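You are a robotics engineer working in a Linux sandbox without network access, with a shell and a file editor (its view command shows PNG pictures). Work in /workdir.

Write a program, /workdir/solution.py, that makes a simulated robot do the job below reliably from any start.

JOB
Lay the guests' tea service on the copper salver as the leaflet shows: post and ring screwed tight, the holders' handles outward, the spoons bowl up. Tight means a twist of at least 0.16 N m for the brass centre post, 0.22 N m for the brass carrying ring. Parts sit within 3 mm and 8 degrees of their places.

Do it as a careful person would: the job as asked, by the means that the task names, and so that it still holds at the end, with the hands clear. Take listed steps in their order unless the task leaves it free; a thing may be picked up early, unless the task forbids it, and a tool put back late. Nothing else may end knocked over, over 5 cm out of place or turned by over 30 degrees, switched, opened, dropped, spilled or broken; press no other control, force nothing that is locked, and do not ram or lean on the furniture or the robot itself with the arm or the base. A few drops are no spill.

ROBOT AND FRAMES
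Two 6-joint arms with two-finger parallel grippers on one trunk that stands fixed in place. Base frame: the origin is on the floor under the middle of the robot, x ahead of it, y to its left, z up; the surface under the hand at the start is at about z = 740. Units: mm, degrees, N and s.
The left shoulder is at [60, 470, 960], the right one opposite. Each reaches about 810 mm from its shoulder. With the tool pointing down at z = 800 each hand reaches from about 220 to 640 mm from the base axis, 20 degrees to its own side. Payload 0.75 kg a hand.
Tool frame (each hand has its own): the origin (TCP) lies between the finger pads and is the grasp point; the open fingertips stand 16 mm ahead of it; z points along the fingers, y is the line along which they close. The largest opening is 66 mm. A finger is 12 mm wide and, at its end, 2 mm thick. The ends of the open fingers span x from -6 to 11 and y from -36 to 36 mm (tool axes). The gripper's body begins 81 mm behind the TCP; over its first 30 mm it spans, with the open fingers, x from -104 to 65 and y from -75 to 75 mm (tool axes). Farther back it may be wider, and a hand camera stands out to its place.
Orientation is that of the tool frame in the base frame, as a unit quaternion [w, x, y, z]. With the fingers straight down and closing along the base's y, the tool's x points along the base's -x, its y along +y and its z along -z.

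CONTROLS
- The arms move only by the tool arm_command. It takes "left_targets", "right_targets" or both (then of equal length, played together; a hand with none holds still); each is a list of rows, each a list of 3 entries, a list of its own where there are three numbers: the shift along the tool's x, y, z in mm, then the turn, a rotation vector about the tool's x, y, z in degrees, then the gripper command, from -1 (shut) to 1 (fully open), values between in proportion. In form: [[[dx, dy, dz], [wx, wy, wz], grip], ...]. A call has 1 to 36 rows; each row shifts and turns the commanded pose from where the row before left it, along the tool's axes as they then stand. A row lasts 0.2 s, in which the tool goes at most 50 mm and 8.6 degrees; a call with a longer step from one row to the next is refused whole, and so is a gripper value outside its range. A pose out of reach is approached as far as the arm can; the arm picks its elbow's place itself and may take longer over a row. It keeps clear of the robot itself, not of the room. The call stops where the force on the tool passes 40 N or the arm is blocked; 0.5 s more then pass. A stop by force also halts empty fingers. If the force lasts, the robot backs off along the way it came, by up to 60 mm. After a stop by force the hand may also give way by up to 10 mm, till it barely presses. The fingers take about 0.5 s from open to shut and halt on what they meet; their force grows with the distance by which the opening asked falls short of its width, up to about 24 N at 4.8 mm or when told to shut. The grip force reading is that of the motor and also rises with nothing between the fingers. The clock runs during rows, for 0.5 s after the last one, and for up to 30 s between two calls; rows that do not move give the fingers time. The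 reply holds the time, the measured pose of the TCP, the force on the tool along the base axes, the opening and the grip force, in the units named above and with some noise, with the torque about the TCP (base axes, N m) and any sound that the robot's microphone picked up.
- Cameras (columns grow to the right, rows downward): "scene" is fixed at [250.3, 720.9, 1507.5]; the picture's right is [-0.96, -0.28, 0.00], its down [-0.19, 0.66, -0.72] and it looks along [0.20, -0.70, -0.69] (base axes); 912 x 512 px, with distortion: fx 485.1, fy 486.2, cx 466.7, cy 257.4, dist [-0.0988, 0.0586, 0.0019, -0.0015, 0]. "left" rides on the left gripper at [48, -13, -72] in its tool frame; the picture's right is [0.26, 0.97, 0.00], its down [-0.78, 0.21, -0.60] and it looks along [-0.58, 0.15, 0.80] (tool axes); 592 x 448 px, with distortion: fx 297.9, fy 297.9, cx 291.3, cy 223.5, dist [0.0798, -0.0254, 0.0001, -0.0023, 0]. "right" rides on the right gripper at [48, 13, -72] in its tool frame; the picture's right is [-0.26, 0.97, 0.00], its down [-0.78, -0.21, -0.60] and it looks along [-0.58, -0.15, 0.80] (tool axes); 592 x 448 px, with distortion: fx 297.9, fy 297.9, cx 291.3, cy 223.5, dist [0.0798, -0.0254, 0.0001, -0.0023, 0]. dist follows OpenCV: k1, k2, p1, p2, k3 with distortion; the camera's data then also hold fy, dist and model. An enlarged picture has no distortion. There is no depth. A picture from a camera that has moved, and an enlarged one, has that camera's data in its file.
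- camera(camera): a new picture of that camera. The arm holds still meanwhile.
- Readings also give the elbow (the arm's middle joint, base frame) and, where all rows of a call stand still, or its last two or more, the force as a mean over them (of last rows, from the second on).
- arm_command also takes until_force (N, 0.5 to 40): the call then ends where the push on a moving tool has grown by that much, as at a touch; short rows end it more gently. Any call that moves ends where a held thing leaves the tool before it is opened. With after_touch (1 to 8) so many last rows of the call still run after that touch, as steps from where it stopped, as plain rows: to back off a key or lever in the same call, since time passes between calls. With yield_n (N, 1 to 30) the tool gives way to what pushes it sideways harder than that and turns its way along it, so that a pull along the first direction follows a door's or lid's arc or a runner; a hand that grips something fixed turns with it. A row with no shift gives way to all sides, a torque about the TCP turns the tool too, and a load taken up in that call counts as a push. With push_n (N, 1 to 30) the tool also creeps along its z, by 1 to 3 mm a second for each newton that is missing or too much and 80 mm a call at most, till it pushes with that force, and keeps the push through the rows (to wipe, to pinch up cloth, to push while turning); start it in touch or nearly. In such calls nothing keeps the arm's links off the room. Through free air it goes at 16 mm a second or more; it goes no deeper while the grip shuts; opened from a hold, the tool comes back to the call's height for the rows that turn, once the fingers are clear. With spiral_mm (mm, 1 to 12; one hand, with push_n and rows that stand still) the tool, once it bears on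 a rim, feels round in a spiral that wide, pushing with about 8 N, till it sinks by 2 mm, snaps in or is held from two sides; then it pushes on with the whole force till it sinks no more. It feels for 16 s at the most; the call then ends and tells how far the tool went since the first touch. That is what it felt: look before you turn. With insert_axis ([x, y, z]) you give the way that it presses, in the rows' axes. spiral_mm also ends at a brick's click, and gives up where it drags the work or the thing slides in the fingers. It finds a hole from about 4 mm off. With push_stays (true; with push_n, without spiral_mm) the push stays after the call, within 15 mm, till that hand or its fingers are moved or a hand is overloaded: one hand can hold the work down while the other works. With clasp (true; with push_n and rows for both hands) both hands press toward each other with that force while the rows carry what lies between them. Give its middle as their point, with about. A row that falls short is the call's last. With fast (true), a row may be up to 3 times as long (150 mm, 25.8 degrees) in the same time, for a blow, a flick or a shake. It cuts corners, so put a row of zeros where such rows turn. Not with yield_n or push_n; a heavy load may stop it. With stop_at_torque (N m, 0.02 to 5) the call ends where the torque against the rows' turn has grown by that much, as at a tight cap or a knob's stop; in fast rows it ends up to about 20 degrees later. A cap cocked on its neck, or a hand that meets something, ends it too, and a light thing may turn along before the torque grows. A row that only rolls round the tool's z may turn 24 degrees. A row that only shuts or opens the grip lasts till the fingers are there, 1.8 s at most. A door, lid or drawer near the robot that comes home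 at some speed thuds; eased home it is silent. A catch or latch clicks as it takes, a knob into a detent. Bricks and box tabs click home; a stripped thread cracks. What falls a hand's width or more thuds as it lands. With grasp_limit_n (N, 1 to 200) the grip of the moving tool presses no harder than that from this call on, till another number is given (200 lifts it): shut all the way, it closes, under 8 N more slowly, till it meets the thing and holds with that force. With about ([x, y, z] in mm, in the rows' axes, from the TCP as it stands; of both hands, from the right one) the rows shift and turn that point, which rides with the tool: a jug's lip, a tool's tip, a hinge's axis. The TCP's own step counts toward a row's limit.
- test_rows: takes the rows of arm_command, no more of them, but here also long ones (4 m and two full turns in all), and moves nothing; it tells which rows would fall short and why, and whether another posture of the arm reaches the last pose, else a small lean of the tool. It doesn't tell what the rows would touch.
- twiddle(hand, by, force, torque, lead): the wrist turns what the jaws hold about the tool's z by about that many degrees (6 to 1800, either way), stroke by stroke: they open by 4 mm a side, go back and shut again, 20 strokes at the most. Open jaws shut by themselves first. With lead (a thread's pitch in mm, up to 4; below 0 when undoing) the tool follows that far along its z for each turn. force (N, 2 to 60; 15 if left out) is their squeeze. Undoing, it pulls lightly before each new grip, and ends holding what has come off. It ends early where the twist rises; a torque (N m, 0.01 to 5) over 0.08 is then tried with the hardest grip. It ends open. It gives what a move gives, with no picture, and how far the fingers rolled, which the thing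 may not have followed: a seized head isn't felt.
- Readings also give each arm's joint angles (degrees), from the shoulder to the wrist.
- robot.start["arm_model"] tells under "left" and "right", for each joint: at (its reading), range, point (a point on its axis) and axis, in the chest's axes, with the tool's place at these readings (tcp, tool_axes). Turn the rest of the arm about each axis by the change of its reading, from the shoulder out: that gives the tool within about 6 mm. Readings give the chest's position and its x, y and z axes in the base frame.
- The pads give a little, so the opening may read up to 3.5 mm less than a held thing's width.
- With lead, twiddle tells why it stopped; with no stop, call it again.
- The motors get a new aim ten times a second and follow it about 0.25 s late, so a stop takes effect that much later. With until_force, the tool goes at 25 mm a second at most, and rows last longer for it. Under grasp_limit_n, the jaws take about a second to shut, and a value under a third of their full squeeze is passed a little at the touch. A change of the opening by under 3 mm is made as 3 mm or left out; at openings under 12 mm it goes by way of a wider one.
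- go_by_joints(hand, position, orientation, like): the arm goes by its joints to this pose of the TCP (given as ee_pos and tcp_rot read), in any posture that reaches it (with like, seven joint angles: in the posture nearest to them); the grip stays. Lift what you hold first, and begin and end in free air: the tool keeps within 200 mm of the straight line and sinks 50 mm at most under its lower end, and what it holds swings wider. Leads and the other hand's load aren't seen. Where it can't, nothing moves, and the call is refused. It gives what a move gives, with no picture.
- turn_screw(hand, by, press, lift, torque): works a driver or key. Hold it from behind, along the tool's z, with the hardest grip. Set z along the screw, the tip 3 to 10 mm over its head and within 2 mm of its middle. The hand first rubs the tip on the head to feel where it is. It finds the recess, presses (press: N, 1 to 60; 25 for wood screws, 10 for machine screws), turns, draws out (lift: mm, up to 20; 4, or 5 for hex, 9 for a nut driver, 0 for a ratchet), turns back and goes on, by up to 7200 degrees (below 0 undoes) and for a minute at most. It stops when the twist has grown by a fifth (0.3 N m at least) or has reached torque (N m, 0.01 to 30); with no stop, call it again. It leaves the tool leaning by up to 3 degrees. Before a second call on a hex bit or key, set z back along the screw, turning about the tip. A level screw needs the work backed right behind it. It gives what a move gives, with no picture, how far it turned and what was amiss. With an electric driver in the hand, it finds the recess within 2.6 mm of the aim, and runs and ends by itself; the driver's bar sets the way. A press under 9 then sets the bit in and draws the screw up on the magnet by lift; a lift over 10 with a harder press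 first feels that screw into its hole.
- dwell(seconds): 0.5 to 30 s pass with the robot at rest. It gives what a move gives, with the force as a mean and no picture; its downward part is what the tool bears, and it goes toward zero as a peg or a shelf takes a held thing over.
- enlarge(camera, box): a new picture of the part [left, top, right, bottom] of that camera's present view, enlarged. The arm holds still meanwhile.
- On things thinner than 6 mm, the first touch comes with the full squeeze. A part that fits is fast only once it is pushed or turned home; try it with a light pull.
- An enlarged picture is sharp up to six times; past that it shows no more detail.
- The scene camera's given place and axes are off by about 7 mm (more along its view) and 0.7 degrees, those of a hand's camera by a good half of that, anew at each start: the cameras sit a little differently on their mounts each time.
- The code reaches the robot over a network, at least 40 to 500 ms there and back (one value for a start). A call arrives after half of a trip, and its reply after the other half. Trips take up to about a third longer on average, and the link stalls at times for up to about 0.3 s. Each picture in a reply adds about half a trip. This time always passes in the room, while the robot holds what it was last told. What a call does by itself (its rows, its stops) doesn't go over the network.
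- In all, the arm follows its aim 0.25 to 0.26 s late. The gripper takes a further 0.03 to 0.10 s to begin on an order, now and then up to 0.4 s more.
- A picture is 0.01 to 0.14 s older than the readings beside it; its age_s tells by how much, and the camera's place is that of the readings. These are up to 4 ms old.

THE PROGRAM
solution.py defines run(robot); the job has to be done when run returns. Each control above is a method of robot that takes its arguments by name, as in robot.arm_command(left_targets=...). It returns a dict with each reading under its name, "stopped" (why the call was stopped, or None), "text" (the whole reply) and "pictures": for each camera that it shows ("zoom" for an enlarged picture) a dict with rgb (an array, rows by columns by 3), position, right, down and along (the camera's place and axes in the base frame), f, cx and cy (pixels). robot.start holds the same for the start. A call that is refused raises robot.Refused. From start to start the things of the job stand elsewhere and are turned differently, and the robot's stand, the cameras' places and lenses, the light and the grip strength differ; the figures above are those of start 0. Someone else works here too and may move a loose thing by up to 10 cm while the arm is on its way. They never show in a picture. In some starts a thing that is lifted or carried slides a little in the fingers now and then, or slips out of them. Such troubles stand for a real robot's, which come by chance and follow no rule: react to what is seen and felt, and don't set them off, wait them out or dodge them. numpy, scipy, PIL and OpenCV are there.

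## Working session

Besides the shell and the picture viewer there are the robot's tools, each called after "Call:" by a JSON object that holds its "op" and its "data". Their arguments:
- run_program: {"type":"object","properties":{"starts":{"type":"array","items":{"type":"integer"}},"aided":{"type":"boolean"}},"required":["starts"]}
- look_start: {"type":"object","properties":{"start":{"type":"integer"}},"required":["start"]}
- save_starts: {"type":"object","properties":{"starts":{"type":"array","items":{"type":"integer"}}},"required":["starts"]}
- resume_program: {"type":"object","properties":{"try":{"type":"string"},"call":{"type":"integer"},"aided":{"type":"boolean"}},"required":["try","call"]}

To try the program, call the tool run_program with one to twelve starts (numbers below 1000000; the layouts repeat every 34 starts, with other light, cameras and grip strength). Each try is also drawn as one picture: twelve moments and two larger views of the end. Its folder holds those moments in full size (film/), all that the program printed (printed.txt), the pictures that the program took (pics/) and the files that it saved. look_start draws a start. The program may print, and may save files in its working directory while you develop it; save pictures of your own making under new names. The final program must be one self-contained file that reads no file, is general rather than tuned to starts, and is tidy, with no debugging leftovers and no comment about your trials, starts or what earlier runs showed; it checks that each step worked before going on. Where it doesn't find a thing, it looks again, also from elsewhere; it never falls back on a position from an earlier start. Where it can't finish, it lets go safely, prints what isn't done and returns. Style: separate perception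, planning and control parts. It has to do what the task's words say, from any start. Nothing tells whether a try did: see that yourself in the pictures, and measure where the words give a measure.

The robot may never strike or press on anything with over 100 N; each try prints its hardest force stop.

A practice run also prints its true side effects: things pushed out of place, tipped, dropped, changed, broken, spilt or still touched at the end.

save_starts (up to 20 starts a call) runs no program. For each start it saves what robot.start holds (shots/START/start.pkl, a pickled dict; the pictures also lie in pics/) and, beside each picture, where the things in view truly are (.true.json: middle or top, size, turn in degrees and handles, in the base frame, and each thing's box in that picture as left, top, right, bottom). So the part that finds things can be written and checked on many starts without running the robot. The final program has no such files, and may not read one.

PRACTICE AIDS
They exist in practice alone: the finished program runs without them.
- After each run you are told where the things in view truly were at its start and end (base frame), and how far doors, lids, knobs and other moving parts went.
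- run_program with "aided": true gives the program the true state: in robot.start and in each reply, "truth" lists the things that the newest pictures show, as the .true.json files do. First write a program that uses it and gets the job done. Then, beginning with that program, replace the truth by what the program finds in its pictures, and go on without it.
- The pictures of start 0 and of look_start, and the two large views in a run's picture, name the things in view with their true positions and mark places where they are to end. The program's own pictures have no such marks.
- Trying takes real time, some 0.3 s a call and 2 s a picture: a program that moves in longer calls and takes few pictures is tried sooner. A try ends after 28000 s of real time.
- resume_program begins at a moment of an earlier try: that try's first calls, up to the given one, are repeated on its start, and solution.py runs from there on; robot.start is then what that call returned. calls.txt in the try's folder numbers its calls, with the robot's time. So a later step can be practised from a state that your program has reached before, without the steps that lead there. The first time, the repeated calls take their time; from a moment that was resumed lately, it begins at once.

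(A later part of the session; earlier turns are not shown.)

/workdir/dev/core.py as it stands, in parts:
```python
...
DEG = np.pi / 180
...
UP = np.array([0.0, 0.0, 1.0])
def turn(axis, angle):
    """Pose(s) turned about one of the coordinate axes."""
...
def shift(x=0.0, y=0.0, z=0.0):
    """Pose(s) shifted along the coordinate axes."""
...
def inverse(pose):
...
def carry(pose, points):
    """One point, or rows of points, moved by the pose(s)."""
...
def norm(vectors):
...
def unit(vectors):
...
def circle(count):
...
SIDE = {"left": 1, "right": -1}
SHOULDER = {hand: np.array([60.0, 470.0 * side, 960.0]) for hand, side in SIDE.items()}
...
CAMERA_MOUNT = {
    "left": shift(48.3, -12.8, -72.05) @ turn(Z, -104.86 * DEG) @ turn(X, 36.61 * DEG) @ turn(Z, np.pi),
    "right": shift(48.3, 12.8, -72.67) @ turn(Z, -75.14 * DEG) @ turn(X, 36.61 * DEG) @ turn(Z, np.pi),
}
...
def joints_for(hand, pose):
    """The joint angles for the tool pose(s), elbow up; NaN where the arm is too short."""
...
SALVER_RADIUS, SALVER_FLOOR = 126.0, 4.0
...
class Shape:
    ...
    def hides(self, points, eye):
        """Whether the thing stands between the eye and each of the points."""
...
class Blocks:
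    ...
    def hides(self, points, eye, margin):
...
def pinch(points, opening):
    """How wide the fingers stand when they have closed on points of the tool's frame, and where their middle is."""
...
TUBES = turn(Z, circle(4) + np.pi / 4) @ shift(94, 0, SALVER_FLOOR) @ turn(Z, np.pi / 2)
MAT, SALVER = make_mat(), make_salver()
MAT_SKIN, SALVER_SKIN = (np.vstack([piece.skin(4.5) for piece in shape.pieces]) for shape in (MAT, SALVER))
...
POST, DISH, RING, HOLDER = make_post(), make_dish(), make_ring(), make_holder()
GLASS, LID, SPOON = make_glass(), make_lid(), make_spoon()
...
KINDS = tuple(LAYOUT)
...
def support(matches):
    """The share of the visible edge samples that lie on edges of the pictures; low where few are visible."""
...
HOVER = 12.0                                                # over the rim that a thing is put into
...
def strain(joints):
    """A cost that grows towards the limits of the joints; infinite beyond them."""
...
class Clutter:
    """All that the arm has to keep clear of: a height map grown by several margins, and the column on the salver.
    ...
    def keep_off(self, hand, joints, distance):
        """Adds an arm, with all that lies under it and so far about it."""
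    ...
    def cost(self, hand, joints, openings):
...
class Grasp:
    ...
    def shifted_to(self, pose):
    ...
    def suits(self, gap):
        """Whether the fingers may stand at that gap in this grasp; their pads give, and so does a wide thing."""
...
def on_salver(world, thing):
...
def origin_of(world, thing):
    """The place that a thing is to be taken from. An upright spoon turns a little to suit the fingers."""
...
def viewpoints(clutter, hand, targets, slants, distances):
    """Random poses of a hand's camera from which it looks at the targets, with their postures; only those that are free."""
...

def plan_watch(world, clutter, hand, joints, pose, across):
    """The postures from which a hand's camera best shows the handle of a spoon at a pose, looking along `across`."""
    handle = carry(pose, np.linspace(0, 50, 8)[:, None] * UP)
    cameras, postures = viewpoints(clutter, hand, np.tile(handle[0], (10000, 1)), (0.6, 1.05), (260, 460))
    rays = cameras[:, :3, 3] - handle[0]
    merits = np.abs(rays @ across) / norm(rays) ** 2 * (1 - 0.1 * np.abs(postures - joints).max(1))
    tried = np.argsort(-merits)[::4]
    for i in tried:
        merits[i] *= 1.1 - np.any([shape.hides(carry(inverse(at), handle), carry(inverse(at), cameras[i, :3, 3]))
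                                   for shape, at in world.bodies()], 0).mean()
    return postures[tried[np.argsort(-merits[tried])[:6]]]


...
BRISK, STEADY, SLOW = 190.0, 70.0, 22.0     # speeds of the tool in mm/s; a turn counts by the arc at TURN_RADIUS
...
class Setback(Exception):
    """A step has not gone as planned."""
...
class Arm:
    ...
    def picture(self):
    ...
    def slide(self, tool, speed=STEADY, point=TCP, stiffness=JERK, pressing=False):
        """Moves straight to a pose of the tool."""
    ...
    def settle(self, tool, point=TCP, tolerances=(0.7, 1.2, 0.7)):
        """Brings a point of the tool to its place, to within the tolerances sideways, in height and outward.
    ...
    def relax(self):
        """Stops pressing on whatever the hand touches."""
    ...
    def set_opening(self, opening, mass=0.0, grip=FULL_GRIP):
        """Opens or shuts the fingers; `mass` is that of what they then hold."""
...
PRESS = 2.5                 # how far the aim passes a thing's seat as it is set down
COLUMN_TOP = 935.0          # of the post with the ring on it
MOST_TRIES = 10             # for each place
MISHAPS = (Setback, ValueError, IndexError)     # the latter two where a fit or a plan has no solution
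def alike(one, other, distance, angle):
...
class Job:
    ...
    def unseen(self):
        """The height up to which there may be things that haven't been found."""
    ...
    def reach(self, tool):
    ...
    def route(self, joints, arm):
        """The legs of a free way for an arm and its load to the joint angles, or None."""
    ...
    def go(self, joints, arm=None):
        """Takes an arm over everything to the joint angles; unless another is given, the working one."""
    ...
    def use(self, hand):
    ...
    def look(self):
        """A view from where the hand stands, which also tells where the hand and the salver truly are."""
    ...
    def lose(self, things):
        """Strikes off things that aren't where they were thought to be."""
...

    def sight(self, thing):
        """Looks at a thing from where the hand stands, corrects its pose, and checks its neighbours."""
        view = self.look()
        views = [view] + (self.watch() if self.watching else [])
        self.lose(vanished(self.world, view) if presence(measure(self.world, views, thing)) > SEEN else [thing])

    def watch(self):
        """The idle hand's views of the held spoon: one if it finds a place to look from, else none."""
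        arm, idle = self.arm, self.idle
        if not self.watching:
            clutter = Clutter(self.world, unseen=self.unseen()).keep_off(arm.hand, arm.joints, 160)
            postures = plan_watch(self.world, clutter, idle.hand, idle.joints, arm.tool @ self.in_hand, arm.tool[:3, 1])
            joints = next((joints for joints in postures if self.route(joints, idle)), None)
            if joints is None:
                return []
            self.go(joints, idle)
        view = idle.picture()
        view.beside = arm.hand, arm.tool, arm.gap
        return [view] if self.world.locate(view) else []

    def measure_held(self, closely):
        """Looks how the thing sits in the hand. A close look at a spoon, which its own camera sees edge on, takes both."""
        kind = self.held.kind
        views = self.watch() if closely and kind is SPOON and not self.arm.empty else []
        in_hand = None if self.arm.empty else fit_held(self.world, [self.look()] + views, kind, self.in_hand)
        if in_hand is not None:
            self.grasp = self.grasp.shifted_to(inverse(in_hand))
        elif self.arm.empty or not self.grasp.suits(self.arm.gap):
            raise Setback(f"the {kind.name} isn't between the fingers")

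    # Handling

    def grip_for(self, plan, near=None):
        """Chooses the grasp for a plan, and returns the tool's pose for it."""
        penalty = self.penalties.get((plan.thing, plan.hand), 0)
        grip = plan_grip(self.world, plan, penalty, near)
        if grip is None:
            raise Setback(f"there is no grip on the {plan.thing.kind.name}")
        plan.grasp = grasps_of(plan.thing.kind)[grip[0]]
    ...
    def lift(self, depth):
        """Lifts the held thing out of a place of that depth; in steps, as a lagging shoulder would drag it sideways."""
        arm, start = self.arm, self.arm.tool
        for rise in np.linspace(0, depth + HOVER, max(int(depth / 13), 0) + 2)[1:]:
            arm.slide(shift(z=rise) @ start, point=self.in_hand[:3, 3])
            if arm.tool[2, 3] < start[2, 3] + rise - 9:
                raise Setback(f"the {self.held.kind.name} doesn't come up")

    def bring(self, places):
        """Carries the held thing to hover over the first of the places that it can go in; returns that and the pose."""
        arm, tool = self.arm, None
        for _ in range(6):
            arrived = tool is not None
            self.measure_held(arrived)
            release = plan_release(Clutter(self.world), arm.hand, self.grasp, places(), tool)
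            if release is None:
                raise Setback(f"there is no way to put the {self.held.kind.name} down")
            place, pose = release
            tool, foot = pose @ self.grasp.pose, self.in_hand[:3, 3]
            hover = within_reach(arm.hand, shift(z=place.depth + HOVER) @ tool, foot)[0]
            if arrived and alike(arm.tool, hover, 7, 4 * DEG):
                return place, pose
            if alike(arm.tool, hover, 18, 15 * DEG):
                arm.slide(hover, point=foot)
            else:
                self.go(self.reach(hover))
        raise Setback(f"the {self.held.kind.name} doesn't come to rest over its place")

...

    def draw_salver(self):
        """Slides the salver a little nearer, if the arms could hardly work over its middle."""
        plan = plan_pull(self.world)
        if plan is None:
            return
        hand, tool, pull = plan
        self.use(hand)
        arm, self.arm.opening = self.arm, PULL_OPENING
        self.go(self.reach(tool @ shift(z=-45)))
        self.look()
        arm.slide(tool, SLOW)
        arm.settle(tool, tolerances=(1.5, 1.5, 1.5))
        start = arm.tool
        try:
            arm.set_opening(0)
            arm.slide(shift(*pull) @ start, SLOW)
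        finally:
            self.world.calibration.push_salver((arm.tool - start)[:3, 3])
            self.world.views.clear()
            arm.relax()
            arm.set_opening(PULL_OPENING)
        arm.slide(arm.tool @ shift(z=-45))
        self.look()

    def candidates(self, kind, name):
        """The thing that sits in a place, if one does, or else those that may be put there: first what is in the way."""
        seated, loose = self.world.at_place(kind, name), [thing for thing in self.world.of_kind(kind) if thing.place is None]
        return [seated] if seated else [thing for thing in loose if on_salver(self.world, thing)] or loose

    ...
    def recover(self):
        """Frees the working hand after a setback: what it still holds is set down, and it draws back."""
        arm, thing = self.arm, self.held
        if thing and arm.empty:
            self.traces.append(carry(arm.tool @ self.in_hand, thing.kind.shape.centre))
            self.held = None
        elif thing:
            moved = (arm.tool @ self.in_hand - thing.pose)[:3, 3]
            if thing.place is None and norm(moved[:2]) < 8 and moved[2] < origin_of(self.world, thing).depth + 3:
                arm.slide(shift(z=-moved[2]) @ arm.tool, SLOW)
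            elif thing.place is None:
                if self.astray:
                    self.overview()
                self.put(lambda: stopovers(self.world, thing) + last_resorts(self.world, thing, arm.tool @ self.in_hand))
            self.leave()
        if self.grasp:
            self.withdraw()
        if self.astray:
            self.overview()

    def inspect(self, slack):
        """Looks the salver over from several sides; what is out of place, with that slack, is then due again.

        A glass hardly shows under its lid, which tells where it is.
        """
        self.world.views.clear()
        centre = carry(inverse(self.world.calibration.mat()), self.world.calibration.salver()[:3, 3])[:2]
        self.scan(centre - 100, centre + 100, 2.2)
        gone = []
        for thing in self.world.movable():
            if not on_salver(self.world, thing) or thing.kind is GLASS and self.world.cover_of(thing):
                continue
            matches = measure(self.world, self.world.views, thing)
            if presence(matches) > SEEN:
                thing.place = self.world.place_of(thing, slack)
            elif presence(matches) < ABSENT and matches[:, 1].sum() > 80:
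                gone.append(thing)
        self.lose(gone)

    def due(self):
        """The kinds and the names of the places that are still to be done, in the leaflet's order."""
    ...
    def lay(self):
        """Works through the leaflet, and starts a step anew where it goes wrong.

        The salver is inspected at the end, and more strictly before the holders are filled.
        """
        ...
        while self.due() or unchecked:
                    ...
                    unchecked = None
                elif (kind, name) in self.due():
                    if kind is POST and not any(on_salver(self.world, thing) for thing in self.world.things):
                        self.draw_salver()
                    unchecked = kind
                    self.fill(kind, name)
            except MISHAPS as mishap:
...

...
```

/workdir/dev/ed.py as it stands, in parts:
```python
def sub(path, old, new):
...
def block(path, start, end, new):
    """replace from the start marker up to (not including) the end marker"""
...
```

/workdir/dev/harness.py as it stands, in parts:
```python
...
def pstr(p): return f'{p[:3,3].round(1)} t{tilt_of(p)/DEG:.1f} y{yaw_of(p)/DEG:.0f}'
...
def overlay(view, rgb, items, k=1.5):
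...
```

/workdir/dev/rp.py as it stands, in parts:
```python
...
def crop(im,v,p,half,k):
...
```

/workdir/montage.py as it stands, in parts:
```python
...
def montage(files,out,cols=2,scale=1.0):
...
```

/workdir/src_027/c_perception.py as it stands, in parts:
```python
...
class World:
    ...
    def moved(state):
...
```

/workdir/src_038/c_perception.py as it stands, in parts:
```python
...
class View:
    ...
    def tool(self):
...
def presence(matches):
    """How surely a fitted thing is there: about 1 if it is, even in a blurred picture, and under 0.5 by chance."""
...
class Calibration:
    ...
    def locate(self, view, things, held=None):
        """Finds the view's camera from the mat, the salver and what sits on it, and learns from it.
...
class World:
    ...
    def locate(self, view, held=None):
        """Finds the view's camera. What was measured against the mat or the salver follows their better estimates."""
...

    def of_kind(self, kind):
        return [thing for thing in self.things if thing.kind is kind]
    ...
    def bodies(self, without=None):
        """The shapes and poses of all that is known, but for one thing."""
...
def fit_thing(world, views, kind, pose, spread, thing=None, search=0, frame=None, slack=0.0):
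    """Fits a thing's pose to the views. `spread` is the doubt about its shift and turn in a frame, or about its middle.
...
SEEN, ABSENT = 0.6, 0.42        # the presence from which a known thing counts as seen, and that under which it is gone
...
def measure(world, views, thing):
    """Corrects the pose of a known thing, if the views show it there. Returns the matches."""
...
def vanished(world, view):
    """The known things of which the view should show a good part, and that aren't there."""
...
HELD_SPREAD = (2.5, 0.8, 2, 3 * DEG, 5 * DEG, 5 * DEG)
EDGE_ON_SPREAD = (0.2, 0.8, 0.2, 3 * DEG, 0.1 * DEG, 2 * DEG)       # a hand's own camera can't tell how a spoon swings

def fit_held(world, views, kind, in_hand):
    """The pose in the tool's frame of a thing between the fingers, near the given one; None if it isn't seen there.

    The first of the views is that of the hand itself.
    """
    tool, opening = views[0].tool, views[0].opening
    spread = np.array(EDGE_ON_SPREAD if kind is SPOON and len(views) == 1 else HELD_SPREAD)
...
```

View /workdir/v/m.png

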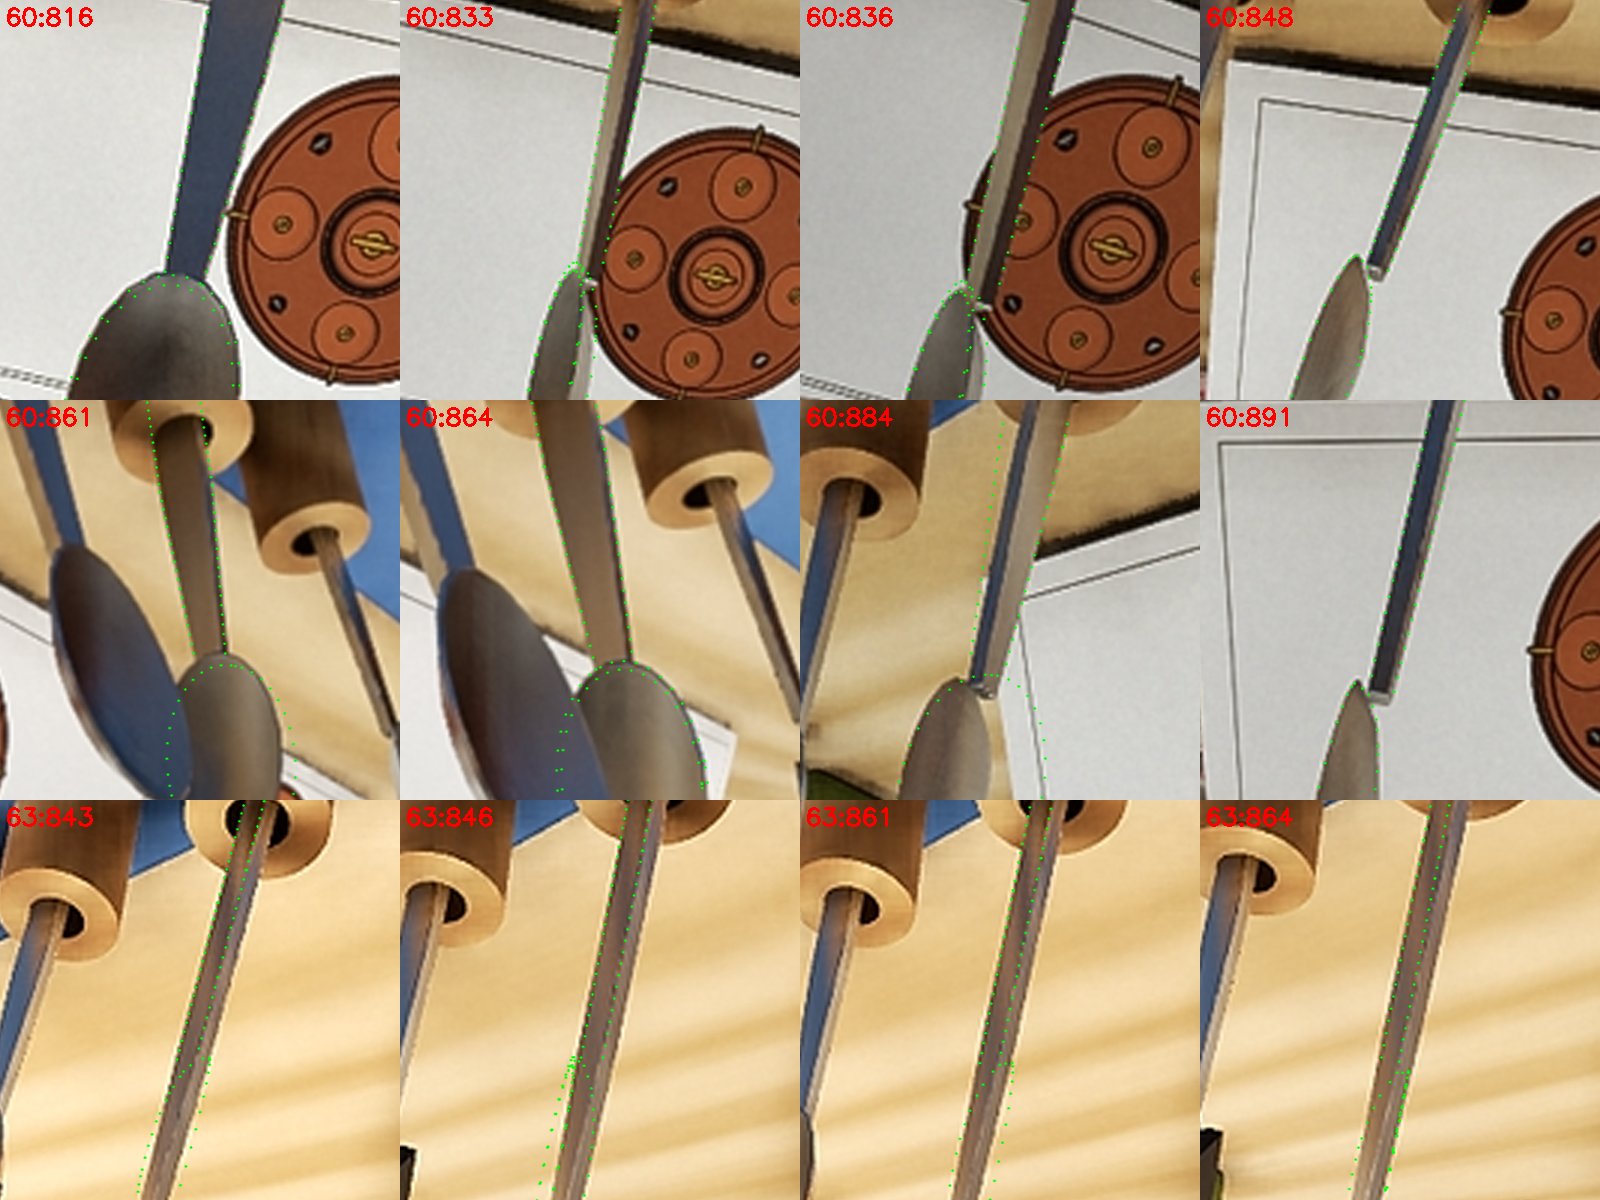

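```bash
cd /workdir; sed -n 256,276p src/d_planning.py; sed -n '/^def make_mat/,/^def make_post/p' src/b_models.py; cat dev/ed.py; W=200 dev/lg.sh 038_start58 all 47 57 | tail -12
```

```text
            poses[thing.place, :2, 3] = (poses[thing.place, :2, 3] + carry(thing.pose, below.height * UP)[:2]) / 2
    spins = np.zeros(1) if kind is HOLDER else circle(24 if kind.period else 48)
    spin_costs = 0.8 * np.abs(wrap(spins - SPOON_SPIN, np.pi)) * (kind is SPOON)
    places = [Place(pose, DEPTHS[kind], spins, spin_costs, name, 2.5 * (kind in TIGHT), FEET.get(kind, 0.0))
              for name, pose in enumerate(poses)]
    shoulders = [SHOULDER["right"]] if kind is SPOON else SHOULDER.values()
    return sorted(places, key=lambda place: -min(norm(place.pose[:2, 3] - shoulder[:2]) for shoulder in shoulders))


def on_salver(world, thing):
    return norm(thing.middle[:2] - world.calibration.salver()[:2, 3]) < SALVER_RADIUS


def origin_of(world, thing):
    """The place that a thing is to be taken from. An upright spoon turns a little to suit the fingers."""
    kind = thing.kind
    if thing.socketed:
        spins = np.arange(-75, 91, 15) * DEG
        return Place(thing.pose, DEPTHS[kind], spins, 1.5 * spins ** 2)
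    return Place(thing.pose, DEPTHS[kind] * on_salver(world, thing), (0.0,) if kind.period else ANY_SPIN,
                 skew_cost=0 if thing.place is None else np.inf)
def make_mat():
    (x0, y0), (x1, y1) = MAT_EXTENT
    corners, lines = np.array([(x0, y0, 0), (x1, y0, 0), (x1, y1, 0), (x0, y1, 0), (x0, y0, 0)]), []
    for a, b in zip(corners, corners[1:]):
        out, down = unit(np.cross(b - a, UP)), (TABLE_Z - MAT_Z) * UP
        lines += [line(a, b, (UP, out), False), line(a + down, b + down, (-UP, out), False)]
    return Shape([Piece([(0, 0), (11, 0), (11, 32), (4.6, 32), (4.6, 2)], place) for place in STANDS], lines)


def make_salver():
    pieces = [Piece([(0, 0), (119, 0), (126, 14), (122.8, 14), (118, 4), (0, 4)]),
              Piece([(17, 4), (16, 4), (14, 12), (3.9, 12), (3.9, 21), (3, 22), (0, 22)])]
    pieces += [Piece([(25, 0), (24, 0), (24, 7), (21.8, 7), (21, 0)], seat) for seat in SEATS]
    return Shape(pieces + [Piece([(8.4, 0), (7.4, 0), (7.4, 40), (6.1, 40), (5.2, 20)], tube) for tube in TUBES])


HANDLE_BENDS = [(28, 16.8), (43.8, 18.4), (48.3, 22.7), (48.3, 35.8), (43.8, 40.2), (28, 39.1)]


def make_handles(spins):
    """Samples along the middle of a holder's handle, turned by each of the spins: point, tangent, weight, spin's number.

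    The upper part weighs more, as the lower one mirrors the copper.
    """
    bar = np.vstack([line((a[0], 0, a[1]), (b[0], 0, b[1]))[:-1] for a, b in zip(HANDLE_BENDS, HANDLE_BENDS[1:])])
    bar = bar[bar[:, 0] > 30]
    weights = np.where(bar[:, 2] > 30, 1, 0.3)
    return np.vstack([np.column_stack([carry(pose, bar[:, :3]), carry(pose, bar[:, 3:6]), weights / weights.sum(), np.full(len(bar), i)])
                      for i, pose in enumerate(turn(Z, spins))])


def make_holder():
    body = [(0, 0), (20, 0), (20, 9.2), (28, 9.2), (28, 42)]
    handle = [rod(a, b, 2.4) for a, b in zip(HANDLE_BENDS, HANDLE_BENDS[1:])]
    walls = [Site([26.7 * np.cos(a), 26.7 * np.sin(a), 37], 2.6, [a, a + np.pi], 6, 1.5, 1.0, slack=3.0, spare=13)
             for a in np.outer([1, -1], [90, 120, 135, 145, 150, 155, 160]).ravel() * DEG]
    return Kind("holder", 4, [Piece(body + [(26.4, 42), (25.5, 40.7), (25.5, 13), (0, 13)])] + handle,
                [Site((0, 0, 31), 56, circle(24)), Site((0, 0, 36), 56, circle(24), 6, 0.4)] + walls, (0, 90, 180), 2 * np.pi,
                bulk=[Piece(body + [(25.4, 42)])] + handle)


def make_glass():
    body = [(0, 0), (17.6, 0), (22.4, 6), (24.5, 17), (20.8, 45.5), (21.2, 55.5), (24.7, 71.6), (28.6, 86)]
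    band = Piece([(27.1, 81.6), (27.5, 81.5), (28.6, 86), (28.2, 86.1), (27.1, 81.6), (27.5, 81.5)], crease=np.pi)
    return Kind("glass", 4, [Piece(body, solid=False, clarity=0.35, crease=np.pi), band],
                [Site((0, 0, 82), 57, depth=12, swivel=1.5), Site((0, 0, 50), 41.5, depth=9, hold=0.7, swivel=0.2)],
                (0, 86, 180), bulk=[Piece(body + [(27, 86)])])


def make_lid():
    profile = [(0, 0), (24, 0), (24, 5.8), (29, 5.8), (29, 7.3), (22.3, 14.2), (13, 18.7), (3.5, 21), (6.5, 25), (6.5, 33),
               (2.5, 37), (0, 37)]
    sites = [Site((0, 0, 29), 13, depth=6), Site((0, 0, 6.6), 58, depth=4, hold=1.5), Site((0, 0, 6.6), 58, depth=9, hold=1.2)]
    return Kind("lid", 4, [Piece(profile, crease=33 * DEG)], sites, (0, 131), rights_from=50)


def make_post():

def sub(path, old, new):
    path = '/workdir/src/' + {p[0]: p for p in __import__('os').listdir('/workdir/src')}[path] if len(path) == 1 else path
    s = open(path).read()
    assert s.count(old) == 1, (path, old, s.count(old))
    open(path, 'w').write(s.replace(old, new))
def block(path, start, end, new):
    """replace from the start marker up to (not including) the end marker"""
    path = '/workdir/src/' + {p[0]: p for p in __import__('os').listdir('/workdir/src')}[path] if len(path) == 1 else path
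    s = open(path).read()
    assert s.count(start) == 1, (path, start, s.count(start))
    a = s.index(start); b = s.index(end, a + len(start)) if end else len(s)
    open(path, 'w').write(s[:a] + new + s[b:])
[50 142s] locate left True mat [532.48 168.94 -0.17 59.38 -23.62 -0.85] trim [-1.08 0.55 0.13 0.01 -0.09 -0.02] tool [471. 232. 831.]
[51 148s] slide 22.0 err [ 0.57 -0.37 0.49] [ 0.03 -0.05 0.04] F [0.9, -0.9, -0.6]
[51 148s] settle 0 err [ 0.57 -0.37 0.49]
[52 149s] grip 0 gap 0.0 25.1
[53 153s] slide 22.0 err [ 1.08 -0.08 -0.24] [ 0.05 -0.14 -0.07] F [1.0, -0.5, -0.8]
[55 155s] grip 40.0 gap 40.0 0.0
[56 157s] slide 70.0 err [-0.09 -0.33 -0.84] [ 0.03 -0.01 0.09] F [-0.1, -1.0, -1.5]
[57 157s] locate left True mat [532.45 169.09 -0.18 60.12 -23.73 -0.95] trim [-1.31 0.9 0.35 -0.06 0.02 0.04] tool [433. 239. 830.]
[57 157s] checkpoint 57
[57 157s] FILL post 0
[57 157s] plan ('post', '[603.8 -31.1 751.8] t0.3 y-2', 'left', (8.5), None)
[57 157s] grip ((24), 'w', (27.6), ([599.78, -28.58, 827.33]), ([ 0.74, -0.45, -0.5 ]))
```

```bash
cd /workdir/dev; cat > _e.py <<'E'
from ed import *
block('f', '''    def sight(self, thing):''', '''    # Handling''', '''    def sight(self, thing):
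        """Looks at a thing from where the hand stands, corrects its pose, and checks its neighbours."""
        view = self.look()
        views = [view] + (self.watch() if self.watching else [])
        self.lose(vanished(self.world, view) if presence(measure(self.world, views, thing)) > SEEN else [thing])

    def watch(self):
        """The idle hand's view from where it stands: one if it shows the salver or the mat, else none."""
        view = self.idle.picture()
        view.beside = self.arm.hand, self.arm.tool, self.arm.gap
        return [view] if self.world.locate(view) else []

    def watch_spoon(self):
        """The idle hand's views of the held spoon: about along the line on which the fingers close, then across that."""
        arm, idle, views = self.arm, self.idle, []
        pose, direction = arm.tool @ self.in_hand, arm.tool[:3, 1]
        clutter = Clutter(self.world, unseen=self.unseen()).keep_off(arm.hand, arm.joints, 160)
        for _ in range(2):
            postures = plan_watch(self.world, clutter, idle.hand, idle.joints, pose, direction)
            joints = next((joints for joints in postures if self.route(joints, idle)), None)
            if joints is not None:
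                self.go(joints, idle)
                views += self.watch()
                direction = unit(np.cross(UP, (idle.tool @ CAMERA_MOUNT[idle.hand] - pose)[:3, 3]))
        return views

    def measure_held(self, closely):
        """Looks how the thing sits in the hand. A close look at a spoon, which its own camera sees edge on, takes both."""
        kind = self.held.kind
        views = self.watch_spoon() if closely and kind is SPOON and not self.arm.empty else []
        in_hand = None if self.arm.empty else fit_held(self.world, [self.look()] + views, kind, self.in_hand)
        if in_hand is not None:
            self.grasp = self.grasp.shifted_to(inverse(in_hand))
        elif self.arm.empty or not self.grasp.suits(self.arm.gap):
            raise Setback(f"the {kind.name} isn't between the fingers")

''')
block('f', '''        arm, start = self.arm, self.arm.tool
        for rise in''', '''    def bring(''', '''        arm, start, foot = self.arm, self.arm.tool, self.in_hand[:3, 3]
        for rise in np.linspace(0, depth + HOVER, max(int(depth / 13), 0) + 2)[1:]:
            goal = shift(z=rise) @ start
            arm.slide(goal, point=foot)
            if arm.tool[2, 3] < goal[2, 3] - 6:
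                arm.settle(goal, foot, (3, 5, 3))
            if arm.tool[2, 3] < goal[2, 3] - 9:
                raise Setback(f"the {self.held.kind.name} doesn't come up")

''')
block('f', '''    def draw_salver(self):''', '''    def candidates(''', '''    def draw_salver(self, hand, tool, pull):
        """Slides the salver by the `pull`, with the tool at a pose on one of its tubes."""
        self.use(hand)
        arm, salver = self.arm, self.world.calibration.salver()
        arm.opening = PULL_OPENING
        self.go(self.reach(tool @ shift(z=-PULL_BACK)))
        self.look()
        if not alike(salver, self.world.calibration.salver(), 5, 3 * DEG):
            raise Setback("the salver isn't where it was")
        arm.slide(tool, SLOW)
        arm.settle(tool, tolerances=(1.5, 1.5, 1.5))
        start = arm.tool
        try:
            arm.set_opening(0)
            if arm.empty:
                raise Setback("the fingers didn't close on the salver's tube")
            arm.slide(shift(*pull) @ start, SLOW)
        finally:
            self.world.push_salver((arm.tool - start)[:3, 3] * [1, 1, 0])
            arm.relax()
            arm.set_opening(PULL_OPENING)
            arm.slide(arm.tool @ shift(z=-PULL_BACK))
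        self.look()

''')
sub('f', '''            moved = (arm.tool @ self.in_hand - thing.pose)[:3, 3]
            if thing.place is None and norm(moved[:2]) < 8 and moved[2] < origin_of(self.world, thing).depth + 3:
''', '''            moved = (arm.tool @ self.in_hand - thing.pose)[:3, 3]
            guided = STILL_SOCKETED if thing.socketed else origin_of(self.world, thing).depth + 3
            if thing.place is None and norm(moved[:2]) < 8 and moved[2] < guided:
''')
sub('f', '''COLUMN_TOP = ''', '''STILL_SOCKETED = 18.0       # a spoon that has risen by less is surely still in its tube or stand
COLUMN_TOP = ''')
sub('f', '''MOST_TRIES = 10             # for each place''', '''MOST_TRIES = 12             # for each place
MOST_PULLS = 5              # at the salver''')
sub('f', '''                elif (kind, name) in self.due():
                    if kind is POST and not any(on_salver(self.world, thing) for thing in self.world.things):
                        self.draw_salver()
                    unchecked = kind
''', '''                elif tries[SALVER] < MOST_PULLS and (pull := plan_pull(self.world)):
                    tries[SALVER] += 1
                    self.draw_salver(*pull)
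                elif (kind, name) in self.due():
                    unchecked = kind
''')
sub('f', 'if on_salver(self.world, thing)] or loose', 'if self.world.on_salver(thing)] or loose')
sub('f', 'if not on_salver(self.world, thing) or', 'if not self.world.on_salver(thing) or')
sub('d', '''def on_salver(world, thing):
    return norm(thing.middle[:2] - world.calibration.salver()[:2, 3]) < SALVER_RADIUS


''', '')
sub('d', 'DEPTHS[kind] * on_salver(world, thing)', 'DEPTHS[kind] * world.on_salver(thing)')
sub('c', '''    def of_kind(self, kind):''', '''    def on_salver(self, thing):
        return norm(thing.middle[:2] - self.calibration.salver()[:2, 3]) < SALVER_RADIUS

    def push_salver(self, motion):
        """Takes note that the salver has been slid, with all that is on it."""
        for thing in list(filter(self.on_salver, self.things)):
            thing.pose = shift(*motion) @ thing.pose
        self.calibration.push_salver(motion)
        self.views.clear()

    def of_kind(self, kind):''')
block('c', '''    tool, opening = views[0].tool, views[0].opening''', None, '''    tool, opening, edge_on = views[0].tool, views[0].opening, kind is SPOON and len(views) == 1
    spread = np.array(EDGE_ON_SPREAD if edge_on else HELD_SPREAD)
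    for looseness, search in ((1, 300), (2.2, 3000), (5, 10000)):
        pose, matches = fit_thing(world, views, kind, tool @ in_hand, looseness * spread, search=search, frame=tool)
        if edge_on and matches[0, 1] < SPOON_IN_VIEW:
            break
        width, middle = pinch(carry(inverse(tool) @ pose, kind.fine_skin), opening + 8)
        seen = min(presence(matches), presence(matches[len(views) > 1:])) > SEEN + 0.04 * looseness
        if seen and abs(width - opening) < 5 and abs(middle) < 3:
            return inverse(tool) @ pose
    return None
''')
sub('c', '''

def fit_held(''', '''SPOON_IN_VIEW = 60              # the weight of edges that show, unless the fingers hide the handle


def fit_held(''')
block('d', '''def plan_watch(''', None, '''def plan_watch(world, clutter, hand, joints, pose, direction):
    """The postures from which a hand's camera best shows the handle of a spoon at a pose, looking along a direction."""
    handle = carry(pose, np.linspace(0, 70, 11)[:, None] * UP)
    cameras, postures = viewpoints(clutter, hand, np.tile(handle[3], (10000, 1)), (0.6, 1.05), (260, 460))
    rays = cameras[:, :3, 3] - handle[0]
    merits = np.abs(rays @ direction) / norm(rays) ** 2 * (1 - 0.1 * np.abs(postures - joints).max(1))
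    tried = np.argsort(-merits)[::4]
    for i in tried:
        merits[i] *= (1.02 - np.any([shape.hides(carry(inverse(at), handle), carry(inverse(at), cameras[i, :3, 3]))
                                     for shape, at in world.bodies()], 0).mean()) ** 1.5
    return postures[tried[np.argsort(-merits[tried])[:6]]]


PULL = 38.0                 # how far from the middle of the mat the salver may be drawn
PULL_OPENING, PULL_BACK = 40.0, 45.0
EASY_DISTANCE = 556.0       # from a shoulder to where its hand works upright over the post


def plan_pull(world):
    """How to slide the salver nearer by one of its tubes: the hand, the tool's pose and the shift; None if needless."""
    salver, mat = world.calibration.salver(), world.calibration.mat()
    hand, other = sorted(SIDE, key=lambda hand: norm((salver[:3, 3] - SHOULDER[hand])[:2]))

    def remoteness(spots):
        return norm(spots - SHOULDER[hand][:2]) + 0.35 * norm(spots - SHOULDER[other][:2])

    ways = np.linspace(salver[:2, 3], carry(mat @ turn(Z, circle(36)), [PULL, 0, 0])[:, :2], 7)[1:]
    loose = [carry(thing.pose, thing.kind.hull) for thing in world.things if not world.on_salver(thing)]
    room = cKDTree(np.vstack(loose + [carry(mat, MAT_SKIN)])[:, :2]).query(ways)[0]
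    costs = remoteness(ways) + 10 * np.maximum(SALVER_RADIUS + 12 - np.minimum.accumulate(room), 0)
    if norm((salver[:3, 3] - SHOULDER[hand])[:2]) < EASY_DISTANCE or costs.min() > remoteness(salver[:2, 3]) - 25:
        return None
    pull = np.r_[ways.reshape(-1, 2)[costs.argmin()] - salver[:2, 3], 0]
    tube = max(salver @ TUBES, key=lambda tube: tube[:3, 3] @ pull)
    tools = tube @ turn(Z, circle(12)) @ turn(Y, np.pi) @ shift(-3, 0, -29)
    joints = joints_for(hand, tools)
    tools, joints = tools[np.isfinite(strain(joints))], joints[np.isfinite(strain(joints))]
    costs = strain(joints) + Clutter(world).cost(hand, joints, np.full(len(joints), PULL_OPENING))
    return (hand, tools[costs.argmin()], pull) if np.isfinite(costs).any() else None
''')
E
python3 _e.py; cd ..; python3 build.py; grep -n "on_salver(" src/*.py | head -20; tail -22 src/c_perception.py
for s in 59 60 61 62; do echo == $s; W=120 dev/lg.sh 038_start$s brief | grep -B2 -E "doesn't sit|no grip|isn't where" | grep -E "PLACE|SETBACK|LOWER|VANISH" | grep -v spoon; done
```

```text
src/c_perception.py:359:    def on_salver(self, thing):
src/d_planning.py:271:    return Place(thing.pose, DEPTHS[kind] * world.on_salver(thing), (0.0,) if kind.period else ANY_SPIN,
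src/d_planning.py:520:    loose = [carry(thing.pose, thing.kind.hull) for thing in world.things if not world.on_salver(thing)]
src/f_job.py:424:        return [seated] if seated else [thing for thing in loose if self.world.on_salver(thing)] or loose
src/f_job.py:503:            if not self.world.on_salver(thing) or thing.kind is GLASS and self.world.cover_of(thing):

HELD_SPREAD = (2.5, 0.8, 2, 3 * DEG, 5 * DEG, 5 * DEG)
EDGE_ON_SPREAD = (0.2, 0.8, 0.2, 3 * DEG, 0.1 * DEG, 2 * DEG)       # a hand's own camera can't tell how a spoon swings
SPOON_IN_VIEW = 60              # the weight of edges that show, unless the fingers hide the handle


def fit_held(world, views, kind, in_hand):
    """The pose in the tool's frame of a thing between the fingers, near the given one; None if it isn't seen there.

    The first of the views is that of the hand itself.
    """
    tool, opening, edge_on = views[0].tool, views[0].opening, kind is SPOON and len(views) == 1
    spread = np.array(EDGE_ON_SPREAD if edge_on else HELD_SPREAD)
    for looseness, search in ((1, 300), (2.2, 3000), (5, 10000)):
        pose, matches = fit_thing(world, views, kind, tool @ in_hand, looseness * spread, search=search, frame=tool)
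        if edge_on and matches[0, 1] < SPOON_IN_VIEW:
            break
        width, middle = pinch(carry(inverse(tool) @ pose, kind.fine_skin), opening + 8)
        seen = min(presence(matches), presence(matches[len(views) > 1:])) > SEEN + 0.04 * looseness
        if seen and abs(width - opening) < 5 and abs(middle) < 3:
            return inverse(tool) @ pose
    return None
== 59
[473 708s] LOWER short -0.0
[478 712s] PLACE holder None off [-1. -1.3 -0.2] tilt 4.4 yaw 173
[478 712s] SETBACK the holder doesn't sit in its place
[482 747s] SETBACK there is no grip on the holder
[500 772s] LOWER short 0.5
[505 778s] PLACE holder None off [-0.8 -1.6 -0.7] tilt 0.3 yaw -7
[505 778s] SETBACK the holder doesn't sit in its place
[512 793s] SETBACK the holder's handle isn't where it was
[518 829s] SETBACK there is no grip on the holder
== 60
[408 650s] LOWER short 1.2
[413 654s] PLACE holder None off [103.1 -95.4 -4.1] tilt 0.6 yaw 127
[413 654s] SETBACK the holder doesn't sit in its place
[474 766s] PLACE holder 3 off [ 0.2 0.9 -0.3] tilt 0.1 yaw -2
[478 778s] SETBACK the holder isn't where it was
[751 1301s] LOWER short -1.3
[756 1306s] PLACE lid None off [-0.9 -2. -0.6] tilt 0.2 yaw 58
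[756 1306s] SETBACK the lid doesn't sit in its place
== 61
[581 1128s] LOWER short -1.4
[586 1133s] PLACE glass None off [ 0.5 -2.3 -1.6] tilt 1.7 yaw -83
[586 1133s] SETBACK the glass doesn't sit in its place
== 62
[502 770s] LOWER short -1.1
[507 775s] PLACE holder None off [ 0.5 0.4 -0.9] tilt 0.4 yaw 10
[507 775s] SETBACK the holder doesn't sit in its place
[716 1144s] LOWER short -1.5
[721 1149s] PLACE glass None off [ 1.2 2.1 -1.1] tilt 0.6 yaw -62
[721 1149s] SETBACK the glass doesn't sit in its place
[809 1295s] PLACE lid 3 off [-0.2 -0.4 -1. ] tilt 0.3 yaw 75
[812 1305s] SETBACK the lid isn't where it was
[1042 1759s] LOWER short 0.3
[1044 1759s] LOWER beside False [ 3.23 -2.79]
```

```bash
cd /workdir; W=175 dev/lg.sh 038_start59 mid 428 545 | grep -vE "    T |checkpoint|^Setback" | awk '!((/seated/||/refine/) && /sup 0\.[0-3]/)' | head -90
```

```text
[434 637s] grip 30.6 gap 30.5 0.0
[436 640s] grip 40 gap 40.6 0.1
[437 640s] seated ring [410. 42.3 877.5] t0.5 y-128 moved [ 0. 0.6 -0.6] sup 0.76 pre 1.12 [134.]
[437 640s] PLACE ring 0 off [ 0.2 0.1 -0.5] tilt 0.5 yaw -128
[437 640s] FILL holder 0
[437 640s] plan ('holder', '[571.4 213.4 752.1] t0.8 y90', 'left', (3.8), None)
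[437 640s] grip ((1391), 'w', (2.6), ([549.09, 197.11, 797.87]), ([ 0.19, -0.19, -0.96]))
[441 656s] refine holder [572.6 212.8 754.3] t4.5 y89 moved [ 1.2 -0.6 2.2] sup 0.67 pre 1.2 [329.]
[441 656s] grip ((1391), 'w', (2.6), ([547.88, 198.61, 799.49]), ([ 0.24, -0.23, -0.94]))
[444 660s] refine holder [572. 211.8 754.6] t5.7 y88 moved [-0.6 -0.9 0.4] sup 0.71 pre 1.24 [348.]
[447 666s] grip 0 gap 1.8 33.0
[449 668s] grip 15.6 gap 15.8 0.1
[449 668s] SETBACK the fingers didn't close on the holder
[451 670s] grip 40 gap 39.8 0.0
[451 670s] FILL holder 0
[451 670s] plan ('holder', '[485.5 214. 752.6] t0.1 y90', 'left', (4.1), None)
[451 670s] grip ((1392), 'w', (2.6), ([463.22, 197.88, 797.93]), ([ 0.24, -0.24, -0.94]))
[455 681s] refine holder [484.9 211.8 753.9] t5.5 y90 moved [-0.7 -2.2 1.3] sup 0.56 pre 1.11 [309.]
[455 681s] grip ((1391), 'w', (2.6), ([463.63, 199.56, 801.43]), ([ 0.17, -0.28, -0.95]))
[458 684s] refine holder [487.6 211.1 752. ] t7.3 y90 moved [ 2.7 -0.7 -1.9] sup 0.68 pre 1.21 [305.]
[463 692s] grip 0 gap 2.0 32.6
[465 693s] held holder change [-1.3 1.1 2. -0.8 2.2 5.4] foot [ -5.9 -25.9 47.7] dfoot [3. 1.1 2.7] [484.7 209.3 759.1] t6.6 y85 sup 0.64 pre 1.16 [312.] gap 1.7
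[465 693s] release (0, '[490. 42. 756.] t0.0 y-0', ([-0.15, -0.17, -0.97]))
[469 702s] held holder change [-0.3 -0.1 1.3 0.5 -0.8 -0.2] foot [ -7. -26.3 48.8] dfoot [-1.1 -0.4 1.1] [491.1 43.3 774.4] t0.9 y0 sup 0.73 pre 1.17 [262.] gap 1.7
[469 702s] release (0, '[490.1 42. 756. ] t0.0 y-0', ([-0.17, -0.18, -0.97]))
[473 708s] LOWER short -0.0
[475 710s] grip 15.6 gap 15.7 0.0
[477 712s] grip 40 gap 39.7 0.1
[478 712s] seated holder [488.4 39.2 755.9] t4.4 y173 moved [-1.2 0.7 -0.1] sup 0.6 pre 1.01 [377.]
[478 712s] PLACE holder None off [-1. -1.3 -0.2] tilt 4.4 yaw 173
[478 712s] SETBACK the holder doesn't sit in its place
[478 712s] FILL holder 0
[478 712s] plan ('holder', '[488.4 39.2 755.9] t4.4 y173', 'left', (10.8), ([ 339.32, -176.33, 752. ]))
[478 712s] grip ((317), 'w', (56.), ([491.09, 41.53, 792.46]), ([-0.29, -0.63, -0.72]))
[482 747s] refine holder [490.4 39.4 755.2] t0.1 y0 moved [ 2. 0.2 -0.6] sup 0.65 pre 1.14 [365.]
[482 747s] grip None
[482 747s] SETBACK there is no grip on the holder
[482 747s] FILL holder 0
[482 747s] plan ('holder', '[490.4 39.4 755.2] t0.1 y0', 'left', (3.2), None)
[482 747s] grip ((1440), 'w', (2.6), ([468.4 , 54.57, 801.8 ]), ([-0.36, -0.53, -0.77]))
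[486 752s] refine holder [490.8 40.1 755.3] t0.3 y0 moved [0.4 0.8 0.1] sup 0.59 pre 1.07 [373.]
[486 752s] grip ((1440), 'w', (2.6), ([468.81, 55.34, 801.85]), ([-0.36, -0.52, -0.77]))
[489 756s] refine holder [490.6 39.9 755.5] t0.3 y0 moved [-0.3 -0.1 0.2] sup 0.64 pre 1.13 [365.]
[491 761s] grip 0 gap 3.6 33.0
[493 762s] held holder change [-0.3 -0.1 0.6 0.4 -1.8 0.3] foot [26.8 26.5 37.9] dfoot [-1.5 -0.2 1.6] [489.8 39.5 772.9] t1.6 y-0 sup 0.67 pre 1.09 [328.] gap 3.5
[493 762s] release (0, '[490.7 41.9 756. ] t0.0 y-0', ([-0.35, -0.51, -0.78]))
[495 765s] held holder change [ 0.4 -0.1 -0.1 0.2 -0. 0.6] foot [26.9 26.6 37.9] dfoot [ 0.1 0.1 -0. ] [490. 42.4 772.2] t0.2 y-1 sup 0.66 pre 1.08 [330.] gap 3.4
[495 765s] release (0, '[490.7 41.9 756. ] t0.0 y-0', ([-0.35, -0.51, -0.78]))
[500 772s] LOWER short 0.5
[502 774s] grip 15.6 gap 16.0 0.0
[504 778s] grip 40 gap 40.0 0.1
[505 778s] seated holder [489.9 40.6 755.3] t0.3 y-7 moved [-1.9 -3.4 -1.2] sup 0.6 pre 1.07 [353.]
[505 778s] PLACE holder None off [-0.8 -1.6 -0.7] tilt 0.3 yaw -7
[505 778s] SETBACK the holder doesn't sit in its place
[505 778s] FILL holder 0
[505 778s] plan ('holder', '[489.9 40.6 755.3] t0.3 y-7', 'left', (3.8), None)
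[505 778s] grip ((1475), 'w', (2.6), ([471.02, 59.77, 798.75]), ([-0.34, -0.46, -0.82]))
[509 789s] refine holder [488.1 40.8 754.3] t3.0 y-11 moved [-1.8 0.2 -1. ] sup 0.54 pre 1.0 [341.]
[509 789s] grip ((1474), 'w', (2.6), ([472.29, 62.21, 798.72]), ([-0.37, -0.4 , -0.84]))
[512 793s] refine holder [488.8 41. 755.7] t3.1 y104 moved [0.6 0.2 1.4] sup 0.47 pre 0.82 [337.]
[512 793s] SETBACK the holder's handle isn't where it was
[514 797s] grip 40 gap 40.0 0.0
[514 797s] FILL holder 0
[514 797s] plan ('holder', '[488.8 41. 755.7] t3.1 y104', 'left', (11.9), ([ 339.49, -164.62, 752. ]))
[514 797s] grip ((1038), 'w', (56.), ([492.25, 47.98, 800.13]), ([-0.23, -0.76, -0.61]))
[518 829s] refine holder [490.1 40.1 755.4] t0.4 y-14 moved [ 1.3 -0.8 -0.4] sup 0.68 pre 1.14 [343.]
[518 829s] grip None
[518 829s] SETBACK there is no grip on the holder
[518 829s] FILL holder 0
[518 829s] plan ('holder', '[490.1 40.1 755.4] t0.4 y-14', 'left', (5.4), None)
[518 829s] grip ((1558), 'w', (3.24), ([468.65, 54.4 , 800.89]), ([-0.43, -0.64, -0.64]))
[522 834s] refine holder [489.9 41. 755.6] t0.2 y-9 moved [-0.2 0.9 0.2] sup 0.64 pre 1.12 [363.]
[522 834s] grip ((1518), 'w', (2.96), ([468.55, 54.84, 801.4 ]), ([-0.43, -0.64, -0.64]))
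[525 838s] refine holder [490.1 41.2 755.9] t0.2 y-11 moved [0.2 0.2 0.3] sup 0.62 pre 1.04 [368.]
[527 843s] grip 0 gap 3.6 33.5
[529 844s] held holder change [ 1.5 0.1 -0.8 0.4 -2.4 4.2] foot [31.4 28. 32.3] dfoot [-1.8 2.2 0.7] [490. 40.2 770.6] t3.4 y-11 sup 0.62 pre 0.99 [312.] gap 3.2
[529 844s] release (0, '[490.7 42.4 756. ] t0.0 y-0', ([-0.31, -0.67, -0.67]))
[531 848s] held holder change [ 0.1 -0.1 -0.3 0.1 0. 0.2] foot [31.4 28. 32. ] dfoot [ 0. -0. -0.3] [490.1 44.3 772.4] t0.1 y-0 sup 0.61 pre 0.98 [310.] gap 3.2
[531 848s] release (0, '[490.7 42.4 756. ] t0.0 y-0', ([-0.31, -0.68, -0.67]))
[536 855s] LOWER short -0.1
[538 857s] grip 15.6 gap 15.1 0.1
[540 860s] grip 40 gap 40.1 0.1
[541 860s] seated holder [490.2 40.4 755.4] t0.1 y-5 moved [-0.3 -1.3 -0.4] sup 0.64 pre 1.13 [342.]
[541 860s] PLACE holder 0 off [-0.4 -1.7 -0.6] tilt 0.1 yaw -4
[541 860s] FILL holder 3
[541 860s] plan ('holder', '[314.6 213.9 751.9] t0.8 y90', 'left', (3.1), None)
[541 860s] grip ((1816), 'w', (2.6), ([327.61, 191.17, 794.76]), ([-0.57, -0.27, -0.77]))
[545 872s] refine holder [313.8 215.4 751.2] t0.2 y94 moved [-0.8 1.6 -0.7] sup 0.64 pre 1.16 [300.]
[545 872s] grip ((1815), 'w', (2.6), ([328.62, 193.42, 794.62]), ([-0.5 , -0.28, -0.82]))
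```

```bash
cd /workdir/dev; cat > t82.py <<'E'
from rp import *
ims=[]
for a in sys.argv[2:]:
    kind={k.name:k for k in KINDS}[sys.argv[1]]
    r,n=a.split(':'); w,v,held=look(r,int(n))
    t=min(w.of_kind(kind),key=lambda t:norm(carry(inverse(v.tool),t.middle)[:2]))
    old=t.pose; m=measure(w,[v],t); p=t.pose
    print(a,pstr(old),'->',pstr(p),round(support(m),2),round(presence(m),2))
    k=2; im=overlay(v,v.rgb,[(kind.shape,p,(0,255,0))],k); c=crop(im,v,t.middle,260,k).copy(); cv2.putText(c,a[-6:],(5,25),0,.8,(0,0,255),2); ims.append(c)
montage(ims,'/workdir/v/m.png',3)
E
python3 t82.py holder 038_start59:441 038_start59:444 038_start59:458 038_start59:478 038_start59:509 038_start59:512
```

```text
038_start59:441 [571.4 213.4 752.1] t0.8 y90 -> [574.7 212.3 751.7] t6.9 y90 0.64 1.16
038_start59:444 [572.6 212.8 754.3] t4.5 y89 -> [573.3 211.6 754.6] t6.9 y89 0.69 1.23
038_start59:458 [484.9 211.8 753.9] t5.5 y90 -> [487.6 211.1 752. ] t7.3 y90 0.68 1.21
038_start59:478 [489.6  38.5 756. ] t0.5 y-0 -> [489.4  38.1 755.5] t4.5 y173 0.63 1.05
038_start59:509 [489.9  40.6 755.3] t0.3 y-7 -> [488.1  41.1 754.4] t2.9 y-11 0.59 1.07
038_start59:512 [488.1  40.8 754.3] t3.0 y-11 -> [488.8  41.  755.7] t3.1 y104 0.49 0.83
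```

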